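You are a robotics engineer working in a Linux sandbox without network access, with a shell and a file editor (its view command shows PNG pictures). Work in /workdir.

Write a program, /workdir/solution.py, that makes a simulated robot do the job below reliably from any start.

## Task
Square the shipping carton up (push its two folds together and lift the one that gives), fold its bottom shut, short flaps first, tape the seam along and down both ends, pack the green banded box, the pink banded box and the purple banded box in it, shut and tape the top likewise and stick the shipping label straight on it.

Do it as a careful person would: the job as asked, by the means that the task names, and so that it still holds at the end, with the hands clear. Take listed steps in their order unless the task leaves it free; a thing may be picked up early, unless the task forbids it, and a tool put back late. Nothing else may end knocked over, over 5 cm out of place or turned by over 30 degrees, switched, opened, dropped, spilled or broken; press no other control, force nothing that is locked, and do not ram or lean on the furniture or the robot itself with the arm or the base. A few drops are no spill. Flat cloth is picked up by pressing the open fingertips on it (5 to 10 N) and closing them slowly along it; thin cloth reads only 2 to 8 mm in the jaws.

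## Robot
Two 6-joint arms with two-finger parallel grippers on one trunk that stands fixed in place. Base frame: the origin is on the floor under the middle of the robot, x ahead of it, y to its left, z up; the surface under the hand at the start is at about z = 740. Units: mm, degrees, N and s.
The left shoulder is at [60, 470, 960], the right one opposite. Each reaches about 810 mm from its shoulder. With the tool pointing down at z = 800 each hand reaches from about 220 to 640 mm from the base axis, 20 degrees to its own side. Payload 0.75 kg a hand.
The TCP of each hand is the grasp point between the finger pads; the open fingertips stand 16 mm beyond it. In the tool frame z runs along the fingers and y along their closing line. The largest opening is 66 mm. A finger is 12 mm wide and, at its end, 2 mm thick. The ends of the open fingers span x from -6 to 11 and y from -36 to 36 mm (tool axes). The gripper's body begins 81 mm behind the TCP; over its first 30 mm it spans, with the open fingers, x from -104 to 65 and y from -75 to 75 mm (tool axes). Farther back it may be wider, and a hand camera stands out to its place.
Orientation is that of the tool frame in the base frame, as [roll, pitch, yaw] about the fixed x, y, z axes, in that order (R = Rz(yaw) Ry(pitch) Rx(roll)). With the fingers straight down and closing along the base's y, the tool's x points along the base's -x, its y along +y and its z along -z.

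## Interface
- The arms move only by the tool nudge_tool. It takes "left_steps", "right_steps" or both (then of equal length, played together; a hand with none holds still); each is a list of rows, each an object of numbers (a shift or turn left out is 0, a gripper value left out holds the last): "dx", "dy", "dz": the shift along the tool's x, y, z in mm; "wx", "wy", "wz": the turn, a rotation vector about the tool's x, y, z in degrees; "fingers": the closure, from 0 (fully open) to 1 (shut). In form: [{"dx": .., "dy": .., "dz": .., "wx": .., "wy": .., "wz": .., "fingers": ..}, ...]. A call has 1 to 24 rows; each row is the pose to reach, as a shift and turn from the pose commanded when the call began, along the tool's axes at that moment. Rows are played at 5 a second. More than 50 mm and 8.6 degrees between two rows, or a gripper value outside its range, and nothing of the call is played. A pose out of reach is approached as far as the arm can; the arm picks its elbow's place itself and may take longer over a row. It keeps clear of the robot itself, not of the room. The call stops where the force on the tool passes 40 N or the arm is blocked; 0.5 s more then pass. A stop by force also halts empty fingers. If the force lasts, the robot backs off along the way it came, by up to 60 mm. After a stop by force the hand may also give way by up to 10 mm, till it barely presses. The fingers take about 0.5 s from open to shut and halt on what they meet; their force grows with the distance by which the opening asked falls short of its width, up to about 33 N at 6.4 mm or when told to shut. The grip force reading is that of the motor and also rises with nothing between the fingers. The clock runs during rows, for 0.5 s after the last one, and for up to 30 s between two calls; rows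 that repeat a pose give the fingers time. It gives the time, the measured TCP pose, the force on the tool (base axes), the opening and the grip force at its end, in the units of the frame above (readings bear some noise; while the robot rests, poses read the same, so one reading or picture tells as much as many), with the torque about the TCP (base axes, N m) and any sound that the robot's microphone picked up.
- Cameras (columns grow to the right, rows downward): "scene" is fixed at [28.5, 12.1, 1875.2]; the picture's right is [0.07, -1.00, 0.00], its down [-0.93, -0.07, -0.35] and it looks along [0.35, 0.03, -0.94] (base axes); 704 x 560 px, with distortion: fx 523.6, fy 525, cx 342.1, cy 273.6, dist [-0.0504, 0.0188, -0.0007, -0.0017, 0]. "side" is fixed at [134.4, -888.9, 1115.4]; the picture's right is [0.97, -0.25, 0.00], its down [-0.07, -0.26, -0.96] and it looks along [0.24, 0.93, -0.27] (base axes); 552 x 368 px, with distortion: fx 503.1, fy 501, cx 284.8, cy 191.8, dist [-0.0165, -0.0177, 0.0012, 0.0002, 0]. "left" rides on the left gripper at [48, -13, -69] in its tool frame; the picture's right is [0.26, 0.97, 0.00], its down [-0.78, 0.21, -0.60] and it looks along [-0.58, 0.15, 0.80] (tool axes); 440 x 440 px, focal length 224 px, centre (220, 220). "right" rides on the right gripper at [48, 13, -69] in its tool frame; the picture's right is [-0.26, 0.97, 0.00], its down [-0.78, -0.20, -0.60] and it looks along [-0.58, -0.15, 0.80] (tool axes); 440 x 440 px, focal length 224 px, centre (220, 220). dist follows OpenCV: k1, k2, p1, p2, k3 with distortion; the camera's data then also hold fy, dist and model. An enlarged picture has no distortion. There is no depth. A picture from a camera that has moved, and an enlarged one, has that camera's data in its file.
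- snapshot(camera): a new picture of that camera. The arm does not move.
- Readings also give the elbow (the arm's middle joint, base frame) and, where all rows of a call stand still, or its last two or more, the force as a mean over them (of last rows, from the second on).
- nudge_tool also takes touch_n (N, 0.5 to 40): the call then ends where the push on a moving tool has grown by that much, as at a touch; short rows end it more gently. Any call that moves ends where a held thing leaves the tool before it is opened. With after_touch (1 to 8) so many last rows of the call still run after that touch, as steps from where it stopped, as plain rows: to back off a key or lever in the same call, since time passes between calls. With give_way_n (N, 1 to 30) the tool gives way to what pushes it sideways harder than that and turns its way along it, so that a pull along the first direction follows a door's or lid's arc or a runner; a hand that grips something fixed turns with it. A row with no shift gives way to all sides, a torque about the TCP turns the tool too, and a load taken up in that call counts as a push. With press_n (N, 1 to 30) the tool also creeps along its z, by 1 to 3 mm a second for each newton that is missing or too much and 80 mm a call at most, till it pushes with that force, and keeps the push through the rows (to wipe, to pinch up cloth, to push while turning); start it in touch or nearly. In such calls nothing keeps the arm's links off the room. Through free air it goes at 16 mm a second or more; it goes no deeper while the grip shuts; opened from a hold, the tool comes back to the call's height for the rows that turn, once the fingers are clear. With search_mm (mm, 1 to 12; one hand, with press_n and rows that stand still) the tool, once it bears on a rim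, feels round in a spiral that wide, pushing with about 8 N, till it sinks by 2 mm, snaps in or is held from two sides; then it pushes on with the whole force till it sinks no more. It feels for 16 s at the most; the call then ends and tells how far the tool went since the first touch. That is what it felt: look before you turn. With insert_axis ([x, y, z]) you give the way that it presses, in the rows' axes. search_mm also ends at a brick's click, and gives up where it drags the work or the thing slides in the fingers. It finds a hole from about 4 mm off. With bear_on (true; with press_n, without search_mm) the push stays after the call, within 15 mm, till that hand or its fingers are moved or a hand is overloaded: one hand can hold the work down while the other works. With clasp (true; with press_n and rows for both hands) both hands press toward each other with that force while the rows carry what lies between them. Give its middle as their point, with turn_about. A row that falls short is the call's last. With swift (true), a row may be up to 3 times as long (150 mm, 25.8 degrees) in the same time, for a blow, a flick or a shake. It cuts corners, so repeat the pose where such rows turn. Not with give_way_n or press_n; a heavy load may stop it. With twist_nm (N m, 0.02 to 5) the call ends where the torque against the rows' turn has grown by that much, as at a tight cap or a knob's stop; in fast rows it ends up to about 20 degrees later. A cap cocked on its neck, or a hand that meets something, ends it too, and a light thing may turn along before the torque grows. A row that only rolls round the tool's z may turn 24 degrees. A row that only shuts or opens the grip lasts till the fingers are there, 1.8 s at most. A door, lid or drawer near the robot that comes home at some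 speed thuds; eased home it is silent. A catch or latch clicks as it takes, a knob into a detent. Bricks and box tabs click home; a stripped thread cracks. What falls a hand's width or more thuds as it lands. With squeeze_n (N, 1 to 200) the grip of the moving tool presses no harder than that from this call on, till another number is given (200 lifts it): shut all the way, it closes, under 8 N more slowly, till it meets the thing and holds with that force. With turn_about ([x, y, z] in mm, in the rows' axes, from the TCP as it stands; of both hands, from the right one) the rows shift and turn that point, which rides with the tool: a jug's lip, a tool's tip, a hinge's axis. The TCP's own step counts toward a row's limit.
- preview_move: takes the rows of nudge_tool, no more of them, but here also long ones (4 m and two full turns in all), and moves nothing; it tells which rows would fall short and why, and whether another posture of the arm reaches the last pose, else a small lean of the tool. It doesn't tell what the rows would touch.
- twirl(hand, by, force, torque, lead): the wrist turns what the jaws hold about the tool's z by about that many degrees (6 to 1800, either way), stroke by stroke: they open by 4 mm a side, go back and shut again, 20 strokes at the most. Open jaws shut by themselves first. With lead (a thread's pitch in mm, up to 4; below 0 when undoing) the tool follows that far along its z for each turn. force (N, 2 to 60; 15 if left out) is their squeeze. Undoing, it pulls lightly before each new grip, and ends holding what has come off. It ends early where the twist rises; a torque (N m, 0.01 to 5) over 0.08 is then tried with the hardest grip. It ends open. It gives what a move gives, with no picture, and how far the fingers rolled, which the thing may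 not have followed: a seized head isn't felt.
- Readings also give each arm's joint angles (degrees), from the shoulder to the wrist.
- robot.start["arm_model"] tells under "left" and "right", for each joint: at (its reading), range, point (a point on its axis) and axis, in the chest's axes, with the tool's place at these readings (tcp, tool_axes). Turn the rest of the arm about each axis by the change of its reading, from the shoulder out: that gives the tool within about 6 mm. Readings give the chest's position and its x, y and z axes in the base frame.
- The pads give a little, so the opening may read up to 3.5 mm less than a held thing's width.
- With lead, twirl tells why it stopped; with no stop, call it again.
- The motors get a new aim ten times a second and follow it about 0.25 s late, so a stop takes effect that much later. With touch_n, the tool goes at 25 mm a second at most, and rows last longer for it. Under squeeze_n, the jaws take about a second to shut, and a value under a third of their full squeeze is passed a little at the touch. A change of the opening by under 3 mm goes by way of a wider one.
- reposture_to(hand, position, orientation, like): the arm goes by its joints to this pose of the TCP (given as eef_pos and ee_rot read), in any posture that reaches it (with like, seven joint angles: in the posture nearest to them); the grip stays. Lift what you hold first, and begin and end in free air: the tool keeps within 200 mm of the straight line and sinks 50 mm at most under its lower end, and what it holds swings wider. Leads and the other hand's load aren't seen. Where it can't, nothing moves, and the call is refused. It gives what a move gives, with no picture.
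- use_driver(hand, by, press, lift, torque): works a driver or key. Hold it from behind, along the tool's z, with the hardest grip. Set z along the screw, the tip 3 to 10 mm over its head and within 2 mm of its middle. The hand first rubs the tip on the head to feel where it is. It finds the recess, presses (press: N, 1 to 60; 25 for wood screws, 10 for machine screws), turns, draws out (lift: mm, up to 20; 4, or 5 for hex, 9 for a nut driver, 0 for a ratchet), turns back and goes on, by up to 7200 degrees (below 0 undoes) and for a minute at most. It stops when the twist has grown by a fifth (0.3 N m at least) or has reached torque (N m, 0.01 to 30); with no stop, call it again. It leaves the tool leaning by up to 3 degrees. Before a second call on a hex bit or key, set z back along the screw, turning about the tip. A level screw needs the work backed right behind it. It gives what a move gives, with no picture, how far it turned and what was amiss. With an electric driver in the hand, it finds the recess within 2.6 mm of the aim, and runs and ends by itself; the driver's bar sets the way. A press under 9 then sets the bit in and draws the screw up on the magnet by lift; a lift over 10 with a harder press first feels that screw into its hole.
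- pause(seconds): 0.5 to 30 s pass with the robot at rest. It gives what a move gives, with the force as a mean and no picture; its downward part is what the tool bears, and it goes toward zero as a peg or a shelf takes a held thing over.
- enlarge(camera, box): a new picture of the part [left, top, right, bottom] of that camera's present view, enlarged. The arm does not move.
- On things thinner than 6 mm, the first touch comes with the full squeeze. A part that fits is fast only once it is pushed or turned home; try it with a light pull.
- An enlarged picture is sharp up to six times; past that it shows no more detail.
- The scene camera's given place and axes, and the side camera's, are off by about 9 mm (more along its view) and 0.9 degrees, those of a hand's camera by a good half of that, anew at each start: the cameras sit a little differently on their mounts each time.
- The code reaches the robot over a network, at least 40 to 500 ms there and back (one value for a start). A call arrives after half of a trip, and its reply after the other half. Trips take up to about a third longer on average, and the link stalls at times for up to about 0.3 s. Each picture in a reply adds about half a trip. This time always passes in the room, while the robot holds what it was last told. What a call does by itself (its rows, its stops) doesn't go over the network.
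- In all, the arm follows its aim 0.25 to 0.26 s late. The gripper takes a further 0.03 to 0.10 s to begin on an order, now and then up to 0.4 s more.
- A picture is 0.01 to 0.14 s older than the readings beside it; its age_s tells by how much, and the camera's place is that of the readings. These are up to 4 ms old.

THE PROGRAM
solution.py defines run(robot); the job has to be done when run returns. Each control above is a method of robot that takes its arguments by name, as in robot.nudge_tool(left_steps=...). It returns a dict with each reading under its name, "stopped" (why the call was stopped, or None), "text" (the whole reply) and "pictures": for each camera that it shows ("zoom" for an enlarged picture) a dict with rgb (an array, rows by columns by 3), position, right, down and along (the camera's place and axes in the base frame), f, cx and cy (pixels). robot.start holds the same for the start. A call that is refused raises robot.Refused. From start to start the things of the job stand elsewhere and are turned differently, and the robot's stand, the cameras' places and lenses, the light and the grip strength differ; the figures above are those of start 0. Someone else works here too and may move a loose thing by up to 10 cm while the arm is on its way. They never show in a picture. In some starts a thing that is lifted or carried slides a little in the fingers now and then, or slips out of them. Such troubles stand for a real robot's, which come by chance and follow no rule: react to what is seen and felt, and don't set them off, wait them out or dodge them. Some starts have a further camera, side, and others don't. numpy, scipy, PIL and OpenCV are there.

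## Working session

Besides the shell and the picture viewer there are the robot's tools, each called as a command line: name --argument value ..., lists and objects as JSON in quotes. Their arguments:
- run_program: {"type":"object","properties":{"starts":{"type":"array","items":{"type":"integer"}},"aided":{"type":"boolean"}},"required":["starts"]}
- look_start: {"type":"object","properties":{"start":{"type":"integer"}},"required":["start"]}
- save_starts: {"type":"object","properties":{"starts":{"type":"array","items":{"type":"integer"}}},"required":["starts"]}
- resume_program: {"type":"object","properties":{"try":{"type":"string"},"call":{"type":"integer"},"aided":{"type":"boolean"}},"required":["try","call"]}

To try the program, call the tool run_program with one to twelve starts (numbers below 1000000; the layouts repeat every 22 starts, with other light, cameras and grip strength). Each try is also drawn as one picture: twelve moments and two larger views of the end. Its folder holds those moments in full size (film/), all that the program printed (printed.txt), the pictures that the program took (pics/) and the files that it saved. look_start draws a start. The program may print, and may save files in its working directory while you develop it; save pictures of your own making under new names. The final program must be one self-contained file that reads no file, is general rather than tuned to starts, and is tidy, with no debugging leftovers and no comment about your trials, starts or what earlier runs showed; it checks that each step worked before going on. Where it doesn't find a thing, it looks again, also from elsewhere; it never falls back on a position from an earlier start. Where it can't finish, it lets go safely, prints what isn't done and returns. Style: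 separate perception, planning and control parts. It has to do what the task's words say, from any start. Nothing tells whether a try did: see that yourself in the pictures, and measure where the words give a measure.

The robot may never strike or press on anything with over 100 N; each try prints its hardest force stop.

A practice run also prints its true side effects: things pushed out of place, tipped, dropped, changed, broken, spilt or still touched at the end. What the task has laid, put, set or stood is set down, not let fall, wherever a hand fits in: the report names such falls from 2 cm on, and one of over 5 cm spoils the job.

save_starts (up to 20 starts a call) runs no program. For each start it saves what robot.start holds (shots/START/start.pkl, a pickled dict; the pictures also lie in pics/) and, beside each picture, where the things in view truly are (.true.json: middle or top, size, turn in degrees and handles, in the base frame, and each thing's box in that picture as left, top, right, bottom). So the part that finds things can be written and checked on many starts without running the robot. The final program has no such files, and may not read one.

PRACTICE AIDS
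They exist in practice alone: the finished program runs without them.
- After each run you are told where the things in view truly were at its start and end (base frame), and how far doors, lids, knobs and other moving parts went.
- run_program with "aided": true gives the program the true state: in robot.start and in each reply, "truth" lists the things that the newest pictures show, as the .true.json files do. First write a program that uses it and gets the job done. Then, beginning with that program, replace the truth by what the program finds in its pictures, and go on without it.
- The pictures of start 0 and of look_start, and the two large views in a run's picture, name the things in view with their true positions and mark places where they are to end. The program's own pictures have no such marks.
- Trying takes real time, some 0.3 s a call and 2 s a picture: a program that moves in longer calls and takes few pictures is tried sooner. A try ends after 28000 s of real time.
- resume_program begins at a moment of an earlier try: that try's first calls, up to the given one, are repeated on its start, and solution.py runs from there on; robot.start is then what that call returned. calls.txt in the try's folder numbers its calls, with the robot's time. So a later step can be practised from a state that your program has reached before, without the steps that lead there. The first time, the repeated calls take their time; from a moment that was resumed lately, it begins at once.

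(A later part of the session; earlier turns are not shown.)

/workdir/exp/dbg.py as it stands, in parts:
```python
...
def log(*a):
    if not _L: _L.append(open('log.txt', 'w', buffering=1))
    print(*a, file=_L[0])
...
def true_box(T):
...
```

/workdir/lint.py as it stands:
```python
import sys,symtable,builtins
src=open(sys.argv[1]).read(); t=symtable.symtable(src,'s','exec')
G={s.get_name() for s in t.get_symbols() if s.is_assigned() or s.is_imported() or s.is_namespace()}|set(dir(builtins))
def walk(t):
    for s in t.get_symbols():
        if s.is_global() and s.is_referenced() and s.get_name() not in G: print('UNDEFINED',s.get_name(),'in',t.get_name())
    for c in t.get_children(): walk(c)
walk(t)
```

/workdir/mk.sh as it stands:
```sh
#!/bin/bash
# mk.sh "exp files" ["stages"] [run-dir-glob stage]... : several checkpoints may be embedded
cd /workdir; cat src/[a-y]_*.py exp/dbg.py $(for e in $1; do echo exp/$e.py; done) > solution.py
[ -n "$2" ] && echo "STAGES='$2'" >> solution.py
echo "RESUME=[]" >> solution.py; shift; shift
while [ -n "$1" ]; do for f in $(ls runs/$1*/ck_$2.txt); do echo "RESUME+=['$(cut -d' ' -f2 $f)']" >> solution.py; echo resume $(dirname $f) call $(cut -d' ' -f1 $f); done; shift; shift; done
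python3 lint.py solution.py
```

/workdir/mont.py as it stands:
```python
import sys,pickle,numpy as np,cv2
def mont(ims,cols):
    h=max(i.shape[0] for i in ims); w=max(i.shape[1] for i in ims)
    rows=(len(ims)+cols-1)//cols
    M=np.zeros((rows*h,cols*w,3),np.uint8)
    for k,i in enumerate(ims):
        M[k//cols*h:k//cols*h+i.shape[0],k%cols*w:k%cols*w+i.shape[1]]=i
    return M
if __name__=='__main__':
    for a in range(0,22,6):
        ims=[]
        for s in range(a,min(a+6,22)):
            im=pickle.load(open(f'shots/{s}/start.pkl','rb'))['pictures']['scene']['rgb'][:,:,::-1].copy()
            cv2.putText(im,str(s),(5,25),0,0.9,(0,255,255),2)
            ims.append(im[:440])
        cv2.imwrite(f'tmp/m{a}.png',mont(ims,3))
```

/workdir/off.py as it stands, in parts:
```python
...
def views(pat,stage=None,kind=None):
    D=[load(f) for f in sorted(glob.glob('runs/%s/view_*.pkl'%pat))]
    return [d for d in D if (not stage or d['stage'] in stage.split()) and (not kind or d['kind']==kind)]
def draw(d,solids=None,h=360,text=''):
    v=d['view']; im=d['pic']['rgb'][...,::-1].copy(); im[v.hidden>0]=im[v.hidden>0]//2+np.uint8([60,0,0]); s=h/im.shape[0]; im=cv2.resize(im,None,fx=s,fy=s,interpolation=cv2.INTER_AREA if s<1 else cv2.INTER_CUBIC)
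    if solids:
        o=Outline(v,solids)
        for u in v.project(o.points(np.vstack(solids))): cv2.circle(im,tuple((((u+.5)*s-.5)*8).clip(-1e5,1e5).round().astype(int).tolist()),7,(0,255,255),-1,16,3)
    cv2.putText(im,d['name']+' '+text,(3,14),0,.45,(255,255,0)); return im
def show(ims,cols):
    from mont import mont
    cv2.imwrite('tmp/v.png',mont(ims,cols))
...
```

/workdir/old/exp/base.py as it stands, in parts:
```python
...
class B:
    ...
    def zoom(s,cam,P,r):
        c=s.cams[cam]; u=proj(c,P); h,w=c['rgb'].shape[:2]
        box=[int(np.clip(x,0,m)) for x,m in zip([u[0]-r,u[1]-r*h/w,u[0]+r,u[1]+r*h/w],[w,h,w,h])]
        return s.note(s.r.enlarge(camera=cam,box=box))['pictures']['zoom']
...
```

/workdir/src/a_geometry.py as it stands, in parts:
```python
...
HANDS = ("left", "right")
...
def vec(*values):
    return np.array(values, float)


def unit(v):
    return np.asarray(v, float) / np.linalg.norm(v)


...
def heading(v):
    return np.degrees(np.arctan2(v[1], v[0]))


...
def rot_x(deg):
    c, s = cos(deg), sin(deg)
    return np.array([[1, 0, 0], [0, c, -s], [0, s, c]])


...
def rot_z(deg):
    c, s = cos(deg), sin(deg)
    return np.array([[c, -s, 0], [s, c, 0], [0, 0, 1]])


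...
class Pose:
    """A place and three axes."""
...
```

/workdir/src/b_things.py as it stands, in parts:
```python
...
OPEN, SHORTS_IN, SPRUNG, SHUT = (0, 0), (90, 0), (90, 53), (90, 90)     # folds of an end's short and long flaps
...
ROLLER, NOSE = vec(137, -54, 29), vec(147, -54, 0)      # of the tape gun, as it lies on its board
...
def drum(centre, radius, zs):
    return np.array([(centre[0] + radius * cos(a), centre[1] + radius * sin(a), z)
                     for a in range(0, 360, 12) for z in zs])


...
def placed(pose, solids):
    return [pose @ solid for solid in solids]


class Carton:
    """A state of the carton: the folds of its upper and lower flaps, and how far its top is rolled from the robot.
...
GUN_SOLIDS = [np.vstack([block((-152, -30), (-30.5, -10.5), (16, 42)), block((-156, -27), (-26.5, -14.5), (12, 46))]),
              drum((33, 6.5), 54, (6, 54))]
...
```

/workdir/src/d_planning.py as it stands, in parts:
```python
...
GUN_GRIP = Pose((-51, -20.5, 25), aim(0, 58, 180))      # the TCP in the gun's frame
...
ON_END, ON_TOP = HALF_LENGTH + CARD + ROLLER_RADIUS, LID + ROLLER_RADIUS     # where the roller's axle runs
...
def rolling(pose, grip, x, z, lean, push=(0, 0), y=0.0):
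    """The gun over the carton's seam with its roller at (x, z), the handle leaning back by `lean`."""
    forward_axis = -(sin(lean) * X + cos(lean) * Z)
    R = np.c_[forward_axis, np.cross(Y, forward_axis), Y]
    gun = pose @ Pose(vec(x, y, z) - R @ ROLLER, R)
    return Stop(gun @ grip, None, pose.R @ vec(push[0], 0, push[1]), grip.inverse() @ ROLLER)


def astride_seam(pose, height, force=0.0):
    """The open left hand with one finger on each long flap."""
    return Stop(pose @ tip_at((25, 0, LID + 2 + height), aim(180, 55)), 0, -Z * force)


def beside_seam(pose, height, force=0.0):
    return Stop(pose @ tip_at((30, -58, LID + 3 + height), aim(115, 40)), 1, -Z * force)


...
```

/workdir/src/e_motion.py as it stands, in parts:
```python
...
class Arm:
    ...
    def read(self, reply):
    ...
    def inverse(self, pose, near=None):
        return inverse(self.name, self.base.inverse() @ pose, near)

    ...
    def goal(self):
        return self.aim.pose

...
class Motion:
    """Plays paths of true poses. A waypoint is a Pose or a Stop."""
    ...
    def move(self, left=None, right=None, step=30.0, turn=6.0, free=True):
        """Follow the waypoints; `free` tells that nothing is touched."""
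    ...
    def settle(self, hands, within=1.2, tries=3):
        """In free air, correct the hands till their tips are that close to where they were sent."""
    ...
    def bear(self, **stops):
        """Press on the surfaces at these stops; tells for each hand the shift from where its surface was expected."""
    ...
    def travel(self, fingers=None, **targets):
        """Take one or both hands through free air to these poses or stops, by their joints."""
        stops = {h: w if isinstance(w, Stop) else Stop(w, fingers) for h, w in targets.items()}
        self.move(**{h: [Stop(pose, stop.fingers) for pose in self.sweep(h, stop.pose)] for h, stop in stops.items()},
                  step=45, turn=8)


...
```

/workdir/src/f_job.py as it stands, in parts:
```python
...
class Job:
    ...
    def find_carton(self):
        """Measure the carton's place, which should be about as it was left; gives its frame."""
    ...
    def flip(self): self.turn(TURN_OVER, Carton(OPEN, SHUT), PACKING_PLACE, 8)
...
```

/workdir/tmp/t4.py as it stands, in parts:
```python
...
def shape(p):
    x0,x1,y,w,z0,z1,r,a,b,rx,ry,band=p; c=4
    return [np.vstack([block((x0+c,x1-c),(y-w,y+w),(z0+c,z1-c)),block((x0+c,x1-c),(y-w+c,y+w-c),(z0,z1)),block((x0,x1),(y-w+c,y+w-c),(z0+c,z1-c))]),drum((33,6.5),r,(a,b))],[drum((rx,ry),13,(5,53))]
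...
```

```bash
cd /workdir && cat > tmp/t11.py <<'E'
exec(open('/workdir/off.py').read())
ims=[]
for d in views('056_*','take_gun put_gun_back','hand'):
    h=Pose(*d['arms']['right'][3:5]); print(d['name'],d['T'].get('red tape gun'))
    G=h@GUN_GRIP.inverse()
    ims.append(draw(d,placed(G,GUN_SOLIDS+[drum(ROLLER,13,(4,54))]),330))
show(ims,5)
E
python3 tmp/t11.py
```

```text
056_14#130 {'name': 'red tape gun', 'centre': [411.0, -275.0, 775.0], 'size': [307.0, 125.0, 58.0], 'yaw': 5.0, 'tilt': 0, 'foot_top_z': [746.0, 804.0], 'handles': [[320.0, -300.0, 775.0]]}
056_14#132 {'name': 'red tape gun', 'centre': [411.0, -275.0, 775.0], 'size': [307.0, 125.0, 58.0], 'yaw': 5.0, 'tilt': 0, 'foot_top_z': [746.0, 804.0], 'handles': [[320.0, -300.0, 775.0]]}
056_14#139 {'name': 'red tape gun', 'centre': [412.0, -272.0, 775.0], 'size': [307.0, 125.0, 58.0], 'yaw': 4.0, 'tilt': 0, 'foot_top_z': [746.0, 804.0], 'handles': [[320.0, -296.0, 775.0]]}
056_14#142 {'name': 'red tape gun', 'centre': [485.0, -255.0, 951.0], 'size': [307.0, 125.0, 58.0], 'yaw': -67.0, 'tilt': 70, 'foot_top_z': [794.0, 1107.0], 'handles': [[458.0, -234.0, 1039.0]]}
056_14#182 {'name': 'red tape gun', 'centre': [492.0, -254.0, 957.0], 'size': [307.0, 125.0, 58.0], 'yaw': -58.0, 'tilt': 71, 'foot_top_z': [802.0, 1112.0], 'handles': [[461.0, -236.0, 1045.0]]}
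056_2#127 {'name': 'red tape gun', 'centre': [416.0, -256.0, 775.0], 'size': [307.0, 125.0, 58.0], 'yaw': -1.0, 'tilt': 0, 'foot_top_z': [746.0, 804.0], 'handles': [[322.0, -271.0, 775.0]]}
056_2#129 {'name': 'red tape gun', 'centre': [416.0, -256.0, 775.0], 'size': [307.0, 125.0, 58.0], 'yaw': -1.0, 'tilt': 0, 'foot_top_z': [746.0, 804.0], 'handles': [[322.0, -271.0, 775.0]]}
056_2#135 {'name': 'red tape gun', 'centre': [417.0, -254.0, 775.0], 'size': [307.0, 125.0, 58.0], 'yaw': -2.0, 'tilt': 0, 'foot_top_z': [746.0, 804.0], 'handles': [[323.0, -268.0, 775.0]]}
056_2#138 {'name': 'red tape gun', 'centre': [485.0, -250.0, 954.0], 'size': [307.0, 125.0, 58.0], 'yaw': -61.0, 'tilt': 73, 'foot_top_z': [798.0, 1110.0], 'handles': [[457.0, -234.0, 1044.0]]}
056_2#175 {'name': 'red tape gun', 'centre': [486.0, -248.0, 963.0], 'size': [307.0, 125.0, 58.0], 'yaw': -58.0, 'tilt': 75, 'foot_top_z': [807.0, 1119.0], 'handles': [[459.0, -236.0, 1053.0]]}
```

View /workdir/tmp/v.png

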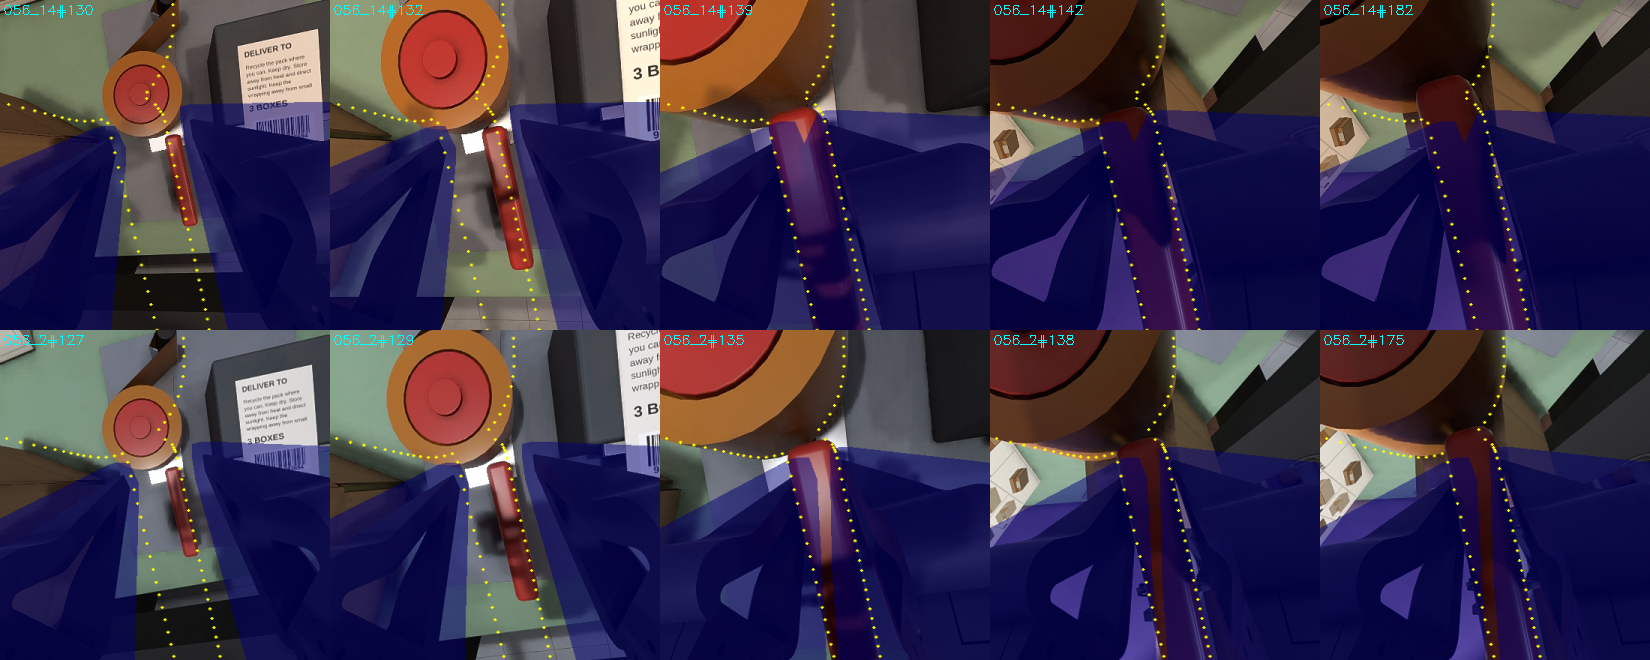

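```bash
cd /workdir && cat > tmp/t11.py <<'E'
exec(open('/workdir/off.py').read())
ims=[]
for d in views('056_*','back flip','scene'):
    if d['name'][-3:] in('193','196','207','185','187') or 1:
        im=d['pic']['rgb'][...,::-1]; h,w=im.shape[:2]; print(d['name'],im.shape); ims.append(cv2.resize(im[h//5:-h//5,w//5:-w//5],(400,400)))
show(ims,5)
E
python3 tmp/t11.py; sed -n '/==== tape/,$p' runs/037_start14/log.txt | grep '>>' | cut -c1-150; grep -h -B1 heard runs/047_start14/log.txt | cut -c1-110 | head -50
```

```text
056_14#193 (563, 704, 3)
056_14#194 (563, 704, 3)
056_14#196 (563, 704, 3)
056_14#207 (563, 704, 3)
056_14#209 (563, 704, 3)
056_2#183 (563, 704, 3)
056_2#185 (563, 704, 3)
056_2#196 (563, 704, 3)
056_2#198 (563, 704, 3)
>> ==== tape2
#146 >> box [382.5   0.8 887.9] az 147.6 x_z -0.0 up [   0    0 -100] fit 0.6 th 88 baB=90 frB=90 leB=90 riB=90 baT=0 leT=-0
>> free roller [148.3  -2.9  50.4] []
>> press roller [135.4  -2.6  53.5] ['heard: rip']
>> 28 roller [133.7  -2.1  45.5] ['heard: rip']
>> 14 roller [133.7  -2.9  30.2] ['heard: rip']
>> 0 roller [133.6  -3.4  15.7] []
>> -12 roller [133.2  -4.5   4. ] []
>> 50 roller [132.2  -3.8  -1.8] []
>> 45 roller [131.4  -3.4  -0.7] []
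>> 40 roller [134.2  -4.    3.8] []
>> off roller [168.7  -3.4   7.4] []
>> 30 roller [177.9  -1.9  35.8] []
>> 60 roller [178.3  -2.6  65.3] []
>> 90 roller [177.8  -3.4  98. ] ['heard: snap']
>> 120 roller [176.1  -3.1 128.8] []
>> checkpoint tape2 167
  #342 t866 r tip 538 -152 977 err -2.8 3.6 4.1 r1.5 F 19 2 -7 w22.1 q 21 19 97 76 39 -74
     !! ['heard: rip']
>> touch roller [-127.9   -2.4   14.2] ['heard: rip']
  #343 t868 r tip 538 -152 1025 err -6.5 6.4 1.2 r1.6 F 6 -2 -12 w22.2 q 21 16 93 67 42 -63
     !! ['heard: rip']
>> up roller [-124.7   -0.6   58.8] ['heard: rip']
--
  #345 t874 r tip 509 -130 1055 err 0.8 -2.4 4.0 r0.7 F 11 4 1 w21.5 q 26 9 95 57 36 -55
     !! ['heard: rip']
>> press roller [-117.3   -0.3   82.6] ['heard: rip']
  #348 t878 r tip 445 -83 1061 err -0.6 -2.0 3.3 r0.7 F 12 7 2 w21.5 q 39 3 102 42 25 -41
     !! ['heard: rip, rip']
>> top roller [-52.4   0.8  82. ] ['heard: rip, rip']
--
  #352 t890 r tip 354 -15 1067 err -1.6 -0.2 3.3 r0.5 F -2 -9 -3 w21.5 q 62 2 102 -40 25 36
     !! ['heard: rip, rip, rip']
--
  #354 t897 r tip 243 68 1054 err -3.8 1.2 3.6 r1.2 F 1 -12 -2 w21.5 q 86 16 89 -67 51 53
     !! ['heard: rip, rip, rip, rip']
  #355 t900 r tip 204 96 1048 err -6.2 0.8 0.4 r1.5 F 1 -14 -2 w21.5 q 93 23 81 -69 60 51
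     !! ['heard: rip']
>> 110 roller [119.3   1.9  77.6] ['heard: rip']
>> end roller [119.3   1.9  77.6] ['heard: rip']
--
  #360 t908 r tip 150 137 981 err 0.9 1.0 2.0 r1.3 F -8 23 -6 w22.1 q 100 42 68 -78 72 47
     !! ['heard: rip']
>> press roller [133.7  -3.7  46.3] ['heard: rip']
  #361 t910 r tip 150 137 953 err 0.9 1.2 8.7 r1.4 F -5 4 1 w22.0 q 100 44 69 -79 72 49
     !! ['heard: rip']
>> 14 roller [133.5  -3.3  25.4] ['heard: rip']
  #362 t912 r tip 150 137 927 err 0.8 0.7 9.3 r1.2 F -4 6 0 w22.1 q 100 46 70 -80 72 53
     !! ['heard: snap, rip']
>> -12 roller [133.7  -2.9  -0.5] ['heard: snap, rip']
>> down roller [133.7  -2.9  -0.5] ['heard: snap, rip']
  #364 t916 r tip 180 115 1101 err -5.8 2.0 1.8 r1.2 F -1 3 -10 w22.1 q 94 23 69 -59 63 45
     !! ['heard: snap']
>> off roller [176.9  -1.6 121.1] ['heard: snap']
```

View /workdir/tmp/v.png

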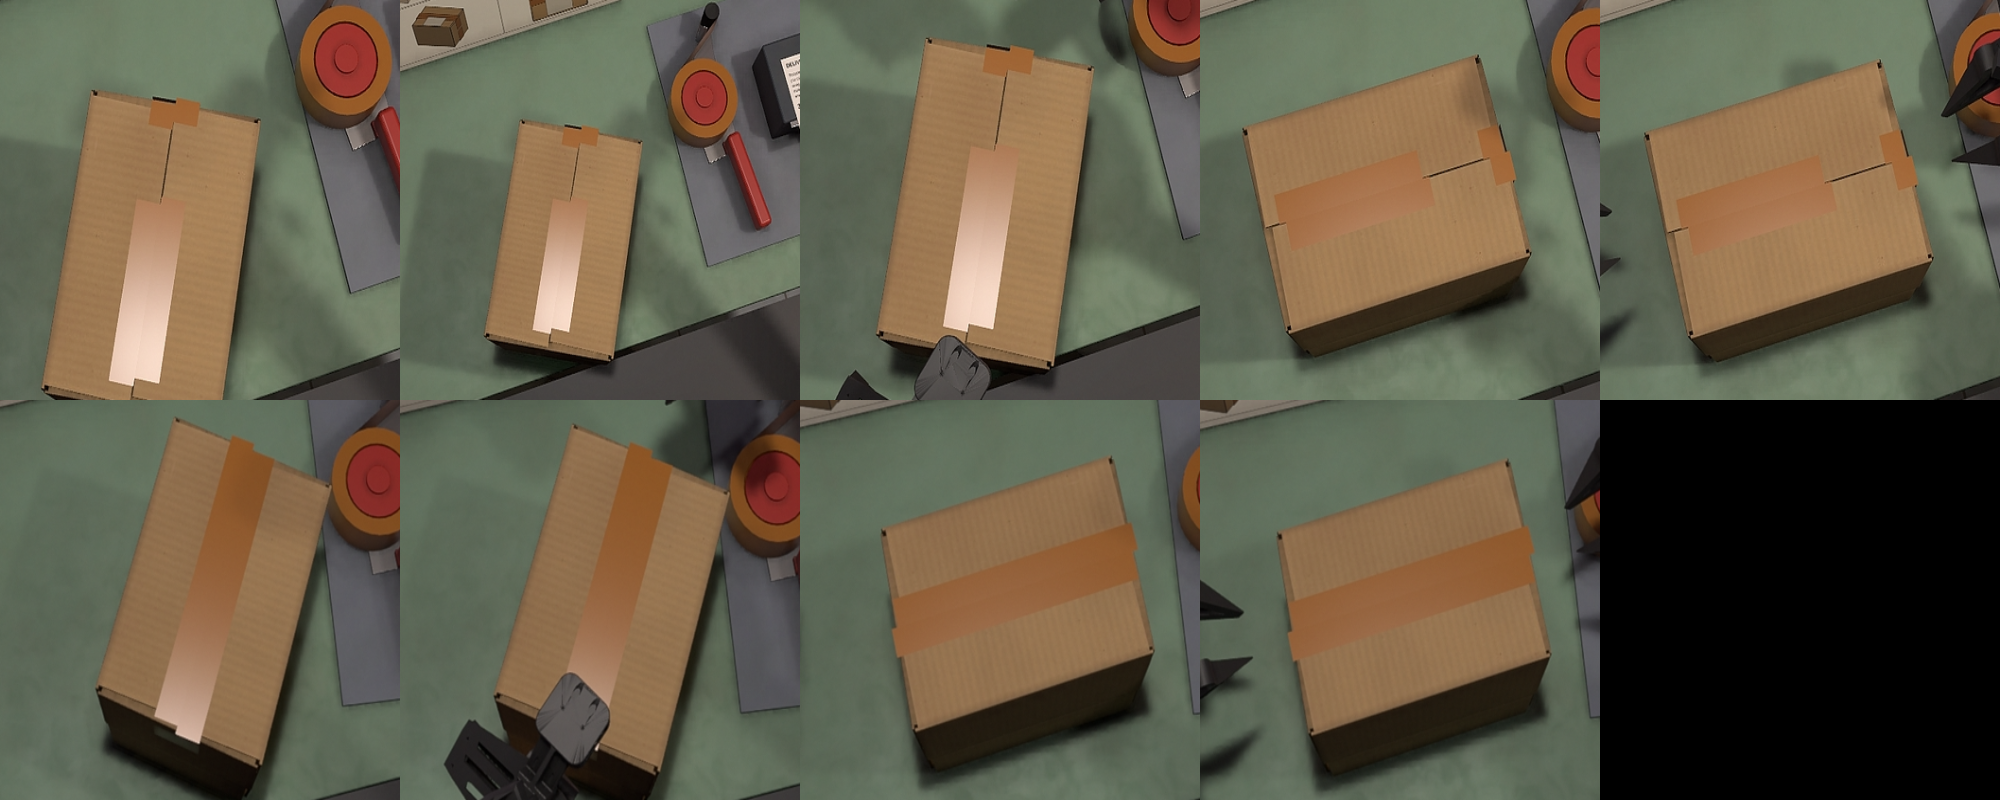

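```bash
cd /workdir
cat > exp/watch.py <<'E'
WATCH='tape tape2 flip stand'
_play2=Motion.play; JOB=[None]
def play2(self,rows,free):
    ok=_play2(self,rows,free); r=self.robot
    if NOW[0] in WATCH.split() and (not free or 'tape' in NOW[0] and 'right' in rows):
        r.enlarge(camera='scene',box=[0,0,*self.robot.start_size]); K,th=true_box({k:r.T[k] for k in r.fresh}); job=JOB[0]
        if K is None: return ok
        if 'tape' in NOW[0]:
            E=job.carton.pose(job.place); R=K.R if K.R[2,2]>0 else K.R@rot_x(180); R=R if R[:,0]@E.R[:,0]>0 else R@rot_z(180); K=Pose(K.p,R)
            G=self.right.pose@job.gun_grip.inverse(); o=['est',E.inverse()@(G@ROLLER),'aim',E.inverse()@(self.right.goal@job.gun_grip.inverse()@ROLLER)]
            if 'red tape gun' in r.fresh:
                g=r.T['red tape gun']; c=vec(*g['centre']); Rg=Rotation.align_vectors([unit(vec(*g['handles'][0])-c),G.R[:,2]],[unit([-93,-16.6,0]),Z],[100,1])[0].as_matrix()
                o+=['TRUE',K.inverse()@(c+Rg@(ROLLER-29*Z))]
            log('>>     ',*o,'K',K.p[:2],'%.0f'%heading(K.R[:,0]),*[l[7:] for l in self.reply['text'].split('\n') if l.startswith('heard')])
        else: log('>>     K',K.p,'roll %.0f'%heading(K.R[[2,0],2]),'th %.0f'%th,'tips',*[K.inverse()@self.arms[h].tip for h in HANDS])
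    return ok
Motion.play=play2
_restore=restore
def restore(r):
    job,name=_restore(r); JOB[0]=job; r.start_size=job.eyes.whole.hidden.shape[::-1]; return job,name
_init=Job.__init__
def init(s,r): _init(s,r); JOB[0]=s; r.start_size=s.eyes.whole.hidden.shape[::-1]
Job.__init__=init
E
cat > exp/p1.py <<'E'
def probe(self):
    NOW[0]='tape'; self.gun_grip=GUN_GRIP
    motion, pose = self.motion, self.find_carton()
    def roll(*stops, step=5):
        motion.move(right=[rolling(pose, self.gun_grip, *stop) for stop in stops], step=step, turn=4, free=False)
    motion.move(right=rolling(pose, self.gun_grip, -195, 80, -10, y=60), step=15, turn=5)
    motion.travel(left=astride_seam(pose, 95))
    motion.move(left=[astride_seam(pose, 32, 3), astride_seam(pose, 3, 8)], step=8, free=False)
    top = motion.bear(left=astride_seam(pose, 0, 20))["left"]
    self.carton = Carton(SHUT, self.carton.lower)
    motion.move(right=[rolling(pose, self.gun_grip, *stop) for stop in ((-165, 30, -10), (-160, -25, -15))], step=15)
    for f in (1,3,5,7): roll((-ON_END, -25, -15, (f, 0)), step=4)
    for z in range(-17,57,8): roll((-ON_END, z, -15, (7, 0)))
    roll((-ON_END, 60, -15, (1.2, 0))); roll((-134, 80, -12, (1.2, 0)), (-108, 86, -10), step=4)
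    for f in (0,2,4,6,8): roll((-108,ON_TOP,-10,(0,-f)))
    for x in range(-98,-47,10): roll((x,ON_TOP,-8,(0,-8)))
    motion.move(left=[astride_seam(pose, 0), astride_seam(pose, 40), beside_seam(pose, 31)], free=False)
    motion.bear(left=beside_seam(pose, top[2], 20))
    for x in (-10,30,70,90,100,110): roll((x,ON_TOP,np.interp(x,(-50,20,110),(-5,16,40)),(0,-8)))
    roll((120, ON_TOP + 1, 45, (0, -1)), (138, ON_TOP - 1, 52), (146, 62, 56), (144, 54, 56)); motion.settle(['right'])
    for f in (1,3,5,7): roll((ON_END, 54, 56, (-f, 0)), step=4)
    for z in range(44,-40,-10): roll((ON_END, z, 56, (-7, 0)))
    roll((160, 0, 50), (170, 120, 30), step=10)
E
./mk.sh "watch p1" "take_gun probe" 056_start2 take_gun
```

```text
resume runs/056_start2 call 138
```

resume_program --try "056_start2" --call 138 --aided true

```text
start 2: the program ran to its end; ended at 458 s after 120 calls; force stops 0; side effects: tape gun is still touched; parcel back bottom is still touched; picture: runs/057_start2/film.png
truly, at the start (base frame, mm): shipping carton middle [350.0, 129.0, 742.0], turned -85.0 degrees; green banded box middle [384.0, 347.0, 800.0], turned -16.0 degrees; shipping carton inside top [292.0, 124.0, 826.0], turned -85.0 degrees; pink banded box middle [408.0, 444.0, 800.0], turned -14.0 degrees; purple banded box middle [432.0, 541.0, 800.0], turned -12.0 degrees; shipping label middle [402.0, -398.0, 821.0], turned -96.0 degrees; label feeder middle [427.0, -401.0, 783.0], turned -96.0 degrees; goods board middle [408.0, 444.0, 743.0], turned -14.0 degrees; tape gun board middle [424.0, -330.0, 743.0], turned -96.0 degrees; red tape gun middle [416.0, -256.0, 775.0], turned -1.0 degrees; shipping carton left top flap middle [449.0, 176.0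, 749.0], turned to 0.0 degrees (shut 90.0, open 0.0); shipping carton left wall middle [347.0, 167.0, 749.0], turned to 2.0 degrees (shut 90.0, open 0.0); shipping carton front top flap middle [456.0, 139.0, 742.0], turned to 0.0 degrees (shut 90.0, open 0.0); shipping carton left bottom flap middle [245.0, 158.0, 749.0], turned to 0.0 degrees (shut 90.0, open 0.0)
truly, at the end (base frame, mm): shipping carton middle [300.0, -92.0, 888.0], turned -31.0 degrees; green banded box middle [384.0, 347.0, 800.0], turned -16.0 degrees; shipping carton inside top [344.0, -20.0, 947.0], turned -31.0 degrees; pink banded box middle [408.0, 444.0, 800.0], turned -14.0 degrees; purple banded box middle [432.0, 541.0, 800.0], turned -12.0 degrees; shipping label middle [402.0, -398.0, 821.0], turned -96.0 degrees; shipping carton back bottom flap middle [372.0, 13.0, 952.0], turned to 90.4 degrees (shut 90.0, open 0.0); red tape gun middle [173.0, 83.0, 1145.0], turned -31.0 degrees; shipping carton back wall middle [394.0, 49.0, 888.0], turned to 92.3 degrees (shut 90.0, open 0.0); shipping carton left bottom flap middle [278.0, 19.0, 946.0], turned to 94.0 degrees (shut 90.0, open 0.0); shipping carton front bottom flap middle [322.0, -56.0, 952.0], turned to 90.3 degrees (shut 90.0, open 0.0); shipping carton right bottom flap middle [416.0, -62.0, 945.0], turned to 95.2 degrees (shut 90.0, open 0.0); shipping carton left wall middle [243.0, 42.0, 888.0], turned to 87.7 degrees (shut 90.0, open 0.0); shipping carton right wall middle [451.0, -85.0, 888.0], turned to 87.7 degrees (shut 90.0, open 0.0); shipping carton back top flap middle [393.0, 49.0, 781.0], turned to 0.4 degrees (shut 90.0, open 0.0); shipping carton left top flap middle [243.0, 42.0, 785.0], turned to 0.0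 degrees (shut 90.0, open 0.0)
truly, parts that move: shipping carton left top flap turns from 90 (shut) to 0 (open) degrees: 0 at the start, 0 to 0 on the way, 0 at the end; shipping carton left wall turns from 90 (shut) to 0 (open) degrees: 2 at the start, 2 to 135 on the way, 87.7 at the end; shipping carton front top flap turns from 90 (shut) to 0 (open) degrees: 0 at the start, -1.5 to 3.1 on the way, -1.5 at the end; shipping carton left bottom flap turns from 90 (shut) to 0 (open) degrees: 0 at the start, 0 to 154.3 on the way, 94 at the end; shipping carton front bottom flap turns from 90 (shut) to 0 (open) degrees: 0 at the start, -0.7 to 90.5 on the way, 90.3 at the end; shipping carton right bottom flap turns from 90 (shut) to 0 (open) degrees: -0 at the start, -0 to 156.1 on the way, 95.2 at the end; shipping carton back wall turns from 90 (shut) to 0 (open) degrees: 178 at the start, 45 to 178 on the way, 92.3 at the end; shipping carton back top flap turns from 90 (shut) to 0 (open) degrees: 0 at the start, 0 to 2.2 on the way, 0.4 at the end
```

```bash
cd /workdir; python3 - <<'E'
L=open('runs/057_start2/log.txt').read().split('\n')
import re
h=''
for l in L:
    if l.startswith('     !!'): h=l[9:]
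    elif l.startswith('>>'): print(re.sub(' +',' ',l[2:])[:150],h); h=''
E
```

```text
 ==== probe #138 t337 
 #139 true [347.8 -21.5 888.1] az 148.5 up [ 0 0 -100] th 88 baB=53 frB=53 leB=94 riB=95 
 seen [356.2 -25.4 148.5 93.4] 1.00 0.74 
 est [-192.6 58.2 81.1] aim [-195. 60. 80.] TRUE [-191.4 49.9 86.4] K [347.9 -21.5] 149 
 est [-193.9 57.4 84.4] aim [-195. 60. 80.] TRUE [-192.2 46.1 90.7] K [347.2 -22.2] 148 
 est [-194.1 57.2 85.5] aim [-195. 60. 80.] TRUE [-192.4 46.2 91.4] K [347.2 -22. ] 148 
 est [-194.2 57.3 85.9] aim [-195. 60. 80.] TRUE [-192. 51.1 93. ] K [349.7 -18.2] 148 
 est [-161.2 -1.8 -19.6] aim [-160. -0. -25.] TRUE [-158.1 -6.7 -13.6] K [349.7 -18. ] 148 
 est [-136.7 -3.5 -23.7] aim [-136.5 -0. -25. ] TRUE [-134.3 -8.1 -16.9] K [349.7 -18. ] 148 
 est [-133.2 -3.5 -23.2] aim [-136.5 -0. -25. ] TRUE [-135.2 -9.8 -19.5] K [349.6 -18. ] 148 
 est [-128.1 -2.3 -22.4] aim [-136.5 -0. -25. ] TRUE [-134.1 -7.7 -21.4] K [349.5 -18. ] 148 
 est [-117.3 -5.6 -18.5] aim [-136.5 -0. -25. ] TRUE [-135.5 -9. -23.7] K [349.5 -17.8] 148 
 est [-113.3 -2.9 -13.9] aim [-136.5 -0. -17. ] TRUE [-134.1 -6.9 -20.1] K [349.5 -17.6] 149 
 est [-112.2 -2.5 -5.7] aim [-136.5 -0. -9. ] TRUE [-133.9 -5. -12.6] K [349.5 -17.6] 149 
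 est [-111.1 -3. 2.5] aim [-136.5 -0. -1. ] TRUE [-134.6 -3.9 -5. ] K [349.5 -17.6] 149 
 est [-110.7 -3.8 10.5] aim [-136.5 -0. 7. ] TRUE [-135.5 -3.2 2.4] K [349.3 -17.7] 149 
 est [-110.3 -3.9 18.9] aim [-136.5 -0. 15. ] TRUE [-135.6 -2.9 11.4] K [349.3 -17.6] 149 rip 'heard: rip']
 est [-110.1 -3.3 27.6] aim [-136.5 -0. 23. ] TRUE [-135.2 -3. 20.4] K [349.2 -17.5] 149 
 est [-110.3 -3.8 34.8] aim [-136.5 -0. 31. ] TRUE [-134.7 -3.8 27.6] K [349.1 -17.5] 149 
 est [-110. -4. 42.7] aim [-136.5 -0. 39. ] TRUE [-134.7 -3.8 35.6] K [349.1 -17.5] 149 rip 'heard: rip']
 est [-109.7 -4.1 50.4] aim [-136.5 -0. 47. ] TRUE [-134.8 -3.8 43.6] K [349. -17.5] 149 
 est [-109.7 -4.6 58.5] aim [-136.5 -0. 55. ] TRUE [-134.8 -3.9 50.6] K [349. -17.5] 149 
 est [-126.5 -1.3 61.4] aim [-136.5 -0. 60. ] TRUE [-134.1 -1.3 59.8] K [349. -17.5] 149 rip 'heard: rip']
 est [-104.6 -2.6 87.3] aim [-108. 0. 86.] TRUE [-104.6 -3.4 88.5] K [349. -17.5] 149 
 est [-103.1 -3.3 81.1] aim [-108. 0. 79.2] TRUE [-102.4 -3.2 83.5] K [349. -17.5] 149 
 est [-102.7 -3. 81. ] aim [-108. 0. 79.2] TRUE [-103.6 -3.8 82.8] K [349. -17.5] 149 
 est [-104.4 -1.6 80.5] aim [-108. 0. 79.2] TRUE [-102.9 -2.1 82.5] K [349. -17.5] 149 rip 'heard: rip']
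 est [-105. -1.5 80.3] aim [-108. 0. 79.2] TRUE [-103.4 -3.7 82.3] K [349. -17.5] 149 
 est [-106.2 -0.2 79.7] aim [-108. 0. 79.2] TRUE [-102.2 -2.8 82.9] K [349. -17.5] 149 
 est [-102.3 1.9 79.1] aim [-98. 0. 79.2] TRUE [-97.8 -0.7 82.1] K [349. -17.5] 149 
 est [-94.2 3.4 79.1] aim [-88. 0. 79.2] TRUE [-88.1 0.6 83.1] K [349. -17.5] 149 rip 'heard: rip']
 est [-82.6 2.3 79.1] aim [-78. 0. 79.2] TRUE [-75.2 -1.4 83.6] K [349. -17.5] 149 
 est [-73.1 2. 78.9] aim [-68. 0. 79.2] TRUE [-68.4 -1.4 82.5] K [349. -17.5] 149 rip 'heard: rip']
 est [-64.4 2.3 79. ] aim [-58. 0. 79.2] TRUE [-59.5 -0.5 82.6] K [349. -17.5] 149 
 est [-52.8 2.1 79.1] aim [-48. 0. 79.2] TRUE [-46.7 0.1 82.2] K [349. -17.5] 149 rip 'heard: rip']
 est [-52.7 3.5 78.3] aim [-48. 0. 79.2] TRUE [-46.5 -0.3 82. ] K [346.7 -21.4] 149 
 est [-52. 4.1 78.3] aim [-48. 0. 79.2] TRUE [-45.6 0.3 82. ] K [346.7 -21.4] 149 
 est [-51.8 4. 78.3] aim [-48. 0. 79.2] TRUE [-45.6 0.3 82. ] K [346.7 -21.4] 149 
 est [-11. 3.6 78.7] aim [-10. 0. 79.2] TRUE [-4. 3.3 81.4] K [346.8 -21.4] 149 rip, rip 'heard: rip, rip']
 est [23.9 4.4 78.6] aim [30. 0. 79.2] TRUE [27.5 4.6 80.8] K [346.8 -21.3] 149 rip, rip 'heard: rip, rip']
 est [64. 5.9 75.4] aim [70. 0. 79.2] TRUE [62.1 7.5 80. ] K [346.8 -21.1] 148 rip 'heard: rip']
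 est [85.9 6.2 72.8] aim [90. 0. 79.2] TRUE [80.9 11.2 79.3] K [346.8 -21.1] 148 rip 'heard: rip']
 est [98. 6.2 71.2] aim [100. 0. 79.2] TRUE [91.3 11.9 79.2] K [346.7 -21.1] 149 rip 'heard: rip']
 est [109.1 5.9 69.5] aim [110. 0. 79.2] TRUE [101.7 10.7 78.4] K [346.7 -21.1] 149 
 est [145. 3.6 47. ] aim [144. 0. 54.] TRUE [149.6 7.4 45.2] K [346.8 -21.1] 148 
 est [145.4 1.2 49.5] aim [144. 0. 54.] TRUE [150.1 6.1 48.1] K [346.8 -21.1] 148 
 est [144.9 -1.7 54.6] aim [144. 0. 54.] TRUE [151.7 1.4 52.8] K [346.8 -21.1] 148 
 est [142.7 0.1 51.6] aim [144. 0. 54.] TRUE [147.9 3.6 50.1] K [346.8 -21.1] 148 
 est [135.6 -2.1 49.4] aim [136.5 0. 54. ] TRUE [142.2 2.2 46.8] K [346.8 -21.1] 148 
 est [134. -2.2 51.4] aim [136.5 0. 54. ] TRUE [142.4 3.1 47.7] K [346.8 -21.1] 148 
 est [130.8 -3.1 54.5] aim [136.5 0. 54. ] TRUE [142.5 2.5 47.1] K [346.8 -21.1] 148 rip 'heard: rip']
 est [122.4 -1.8 57.7] aim [136.5 0. 54. ] TRUE [141.7 3.2 44.2] K [346.8 -21.1] 148 rip 'heard: rip']
 est [120.3 -1.8 53.8] aim [136.5 0. 44. ] TRUE [141.4 6. 37.1] K [346.8 -21.1] 148 
 est [120.1 -1. 44.9] aim [136.5 0. 34. ] TRUE [142.9 4.7 28.3] K [346.8 -21.2] 149 
 est [119.6 -0.6 36.2] aim [136.5 0. 24. ] TRUE [143. 4.9 19.3] K [346.9 -21.2] 149 rip 'heard: rip']
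 est [119.8 -0.3 25.3] aim [136.5 0. 14. ] TRUE [141.4 6.2 8.5] K [346.9 -21.3] 149 
 est [118.8 -1.7 15. ] aim [136.5 0. 4. ] TRUE [141.4 6. -1.5] K [346.9 -21.3] 149 
 est [118.7 -0.8 4.9] aim [136.5 0. -6. ] TRUE [143.1 6.5 -13.5] K [346.9 -21.3] 149 
 est [118.7 -2. -3.9] aim [136.5 0. -16. ] TRUE [143.7 5.7 -22.5] K [346.9 -21.4] 149 
 est [118.5 -2.2 -14.7] aim [136.5 0. -26. ] TRUE [142.9 7.5 -33.3] K [346.9 -21.4] 149 
 est [118.4 -2.1 -24.6] aim [136.5 0. -36. ] TRUE [142.3 4.5 -43.2] K [346.9 -21.4] 149 
 est [170.9 0.2 114. ] aim [170. 0. 120.] TRUE [189.6 0.4 110.3] K [346.9 -21.4] 149 snap 'heard: snap']
```

```bash
cd /workdir && ls runs/057_start2/pics | tail -4; python3 - <<'E'
import cv2,glob,numpy as np
from mont import mont
F=sorted(glob.glob('runs/057_start2/pics/*zoom.png'))
im=cv2.imread(F[-1]); print(im.shape)
G=sorted(glob.glob('runs/057_start2/film/*')); print(G[-1])
cv2.imwrite('tmp/v.png',mont([cv2.resize(im,None,fx=1.3,fy=1.3),cv2.resize(cv2.imread('runs/057_start2/film.png')[600:],None,fx=1,fy=1)],1))
E
```

```text
292_zoom.json
292_zoom.png
294_zoom.json
294_zoom.png
(563, 704, 3)
runs/057_start2/film/11_458s.png
```

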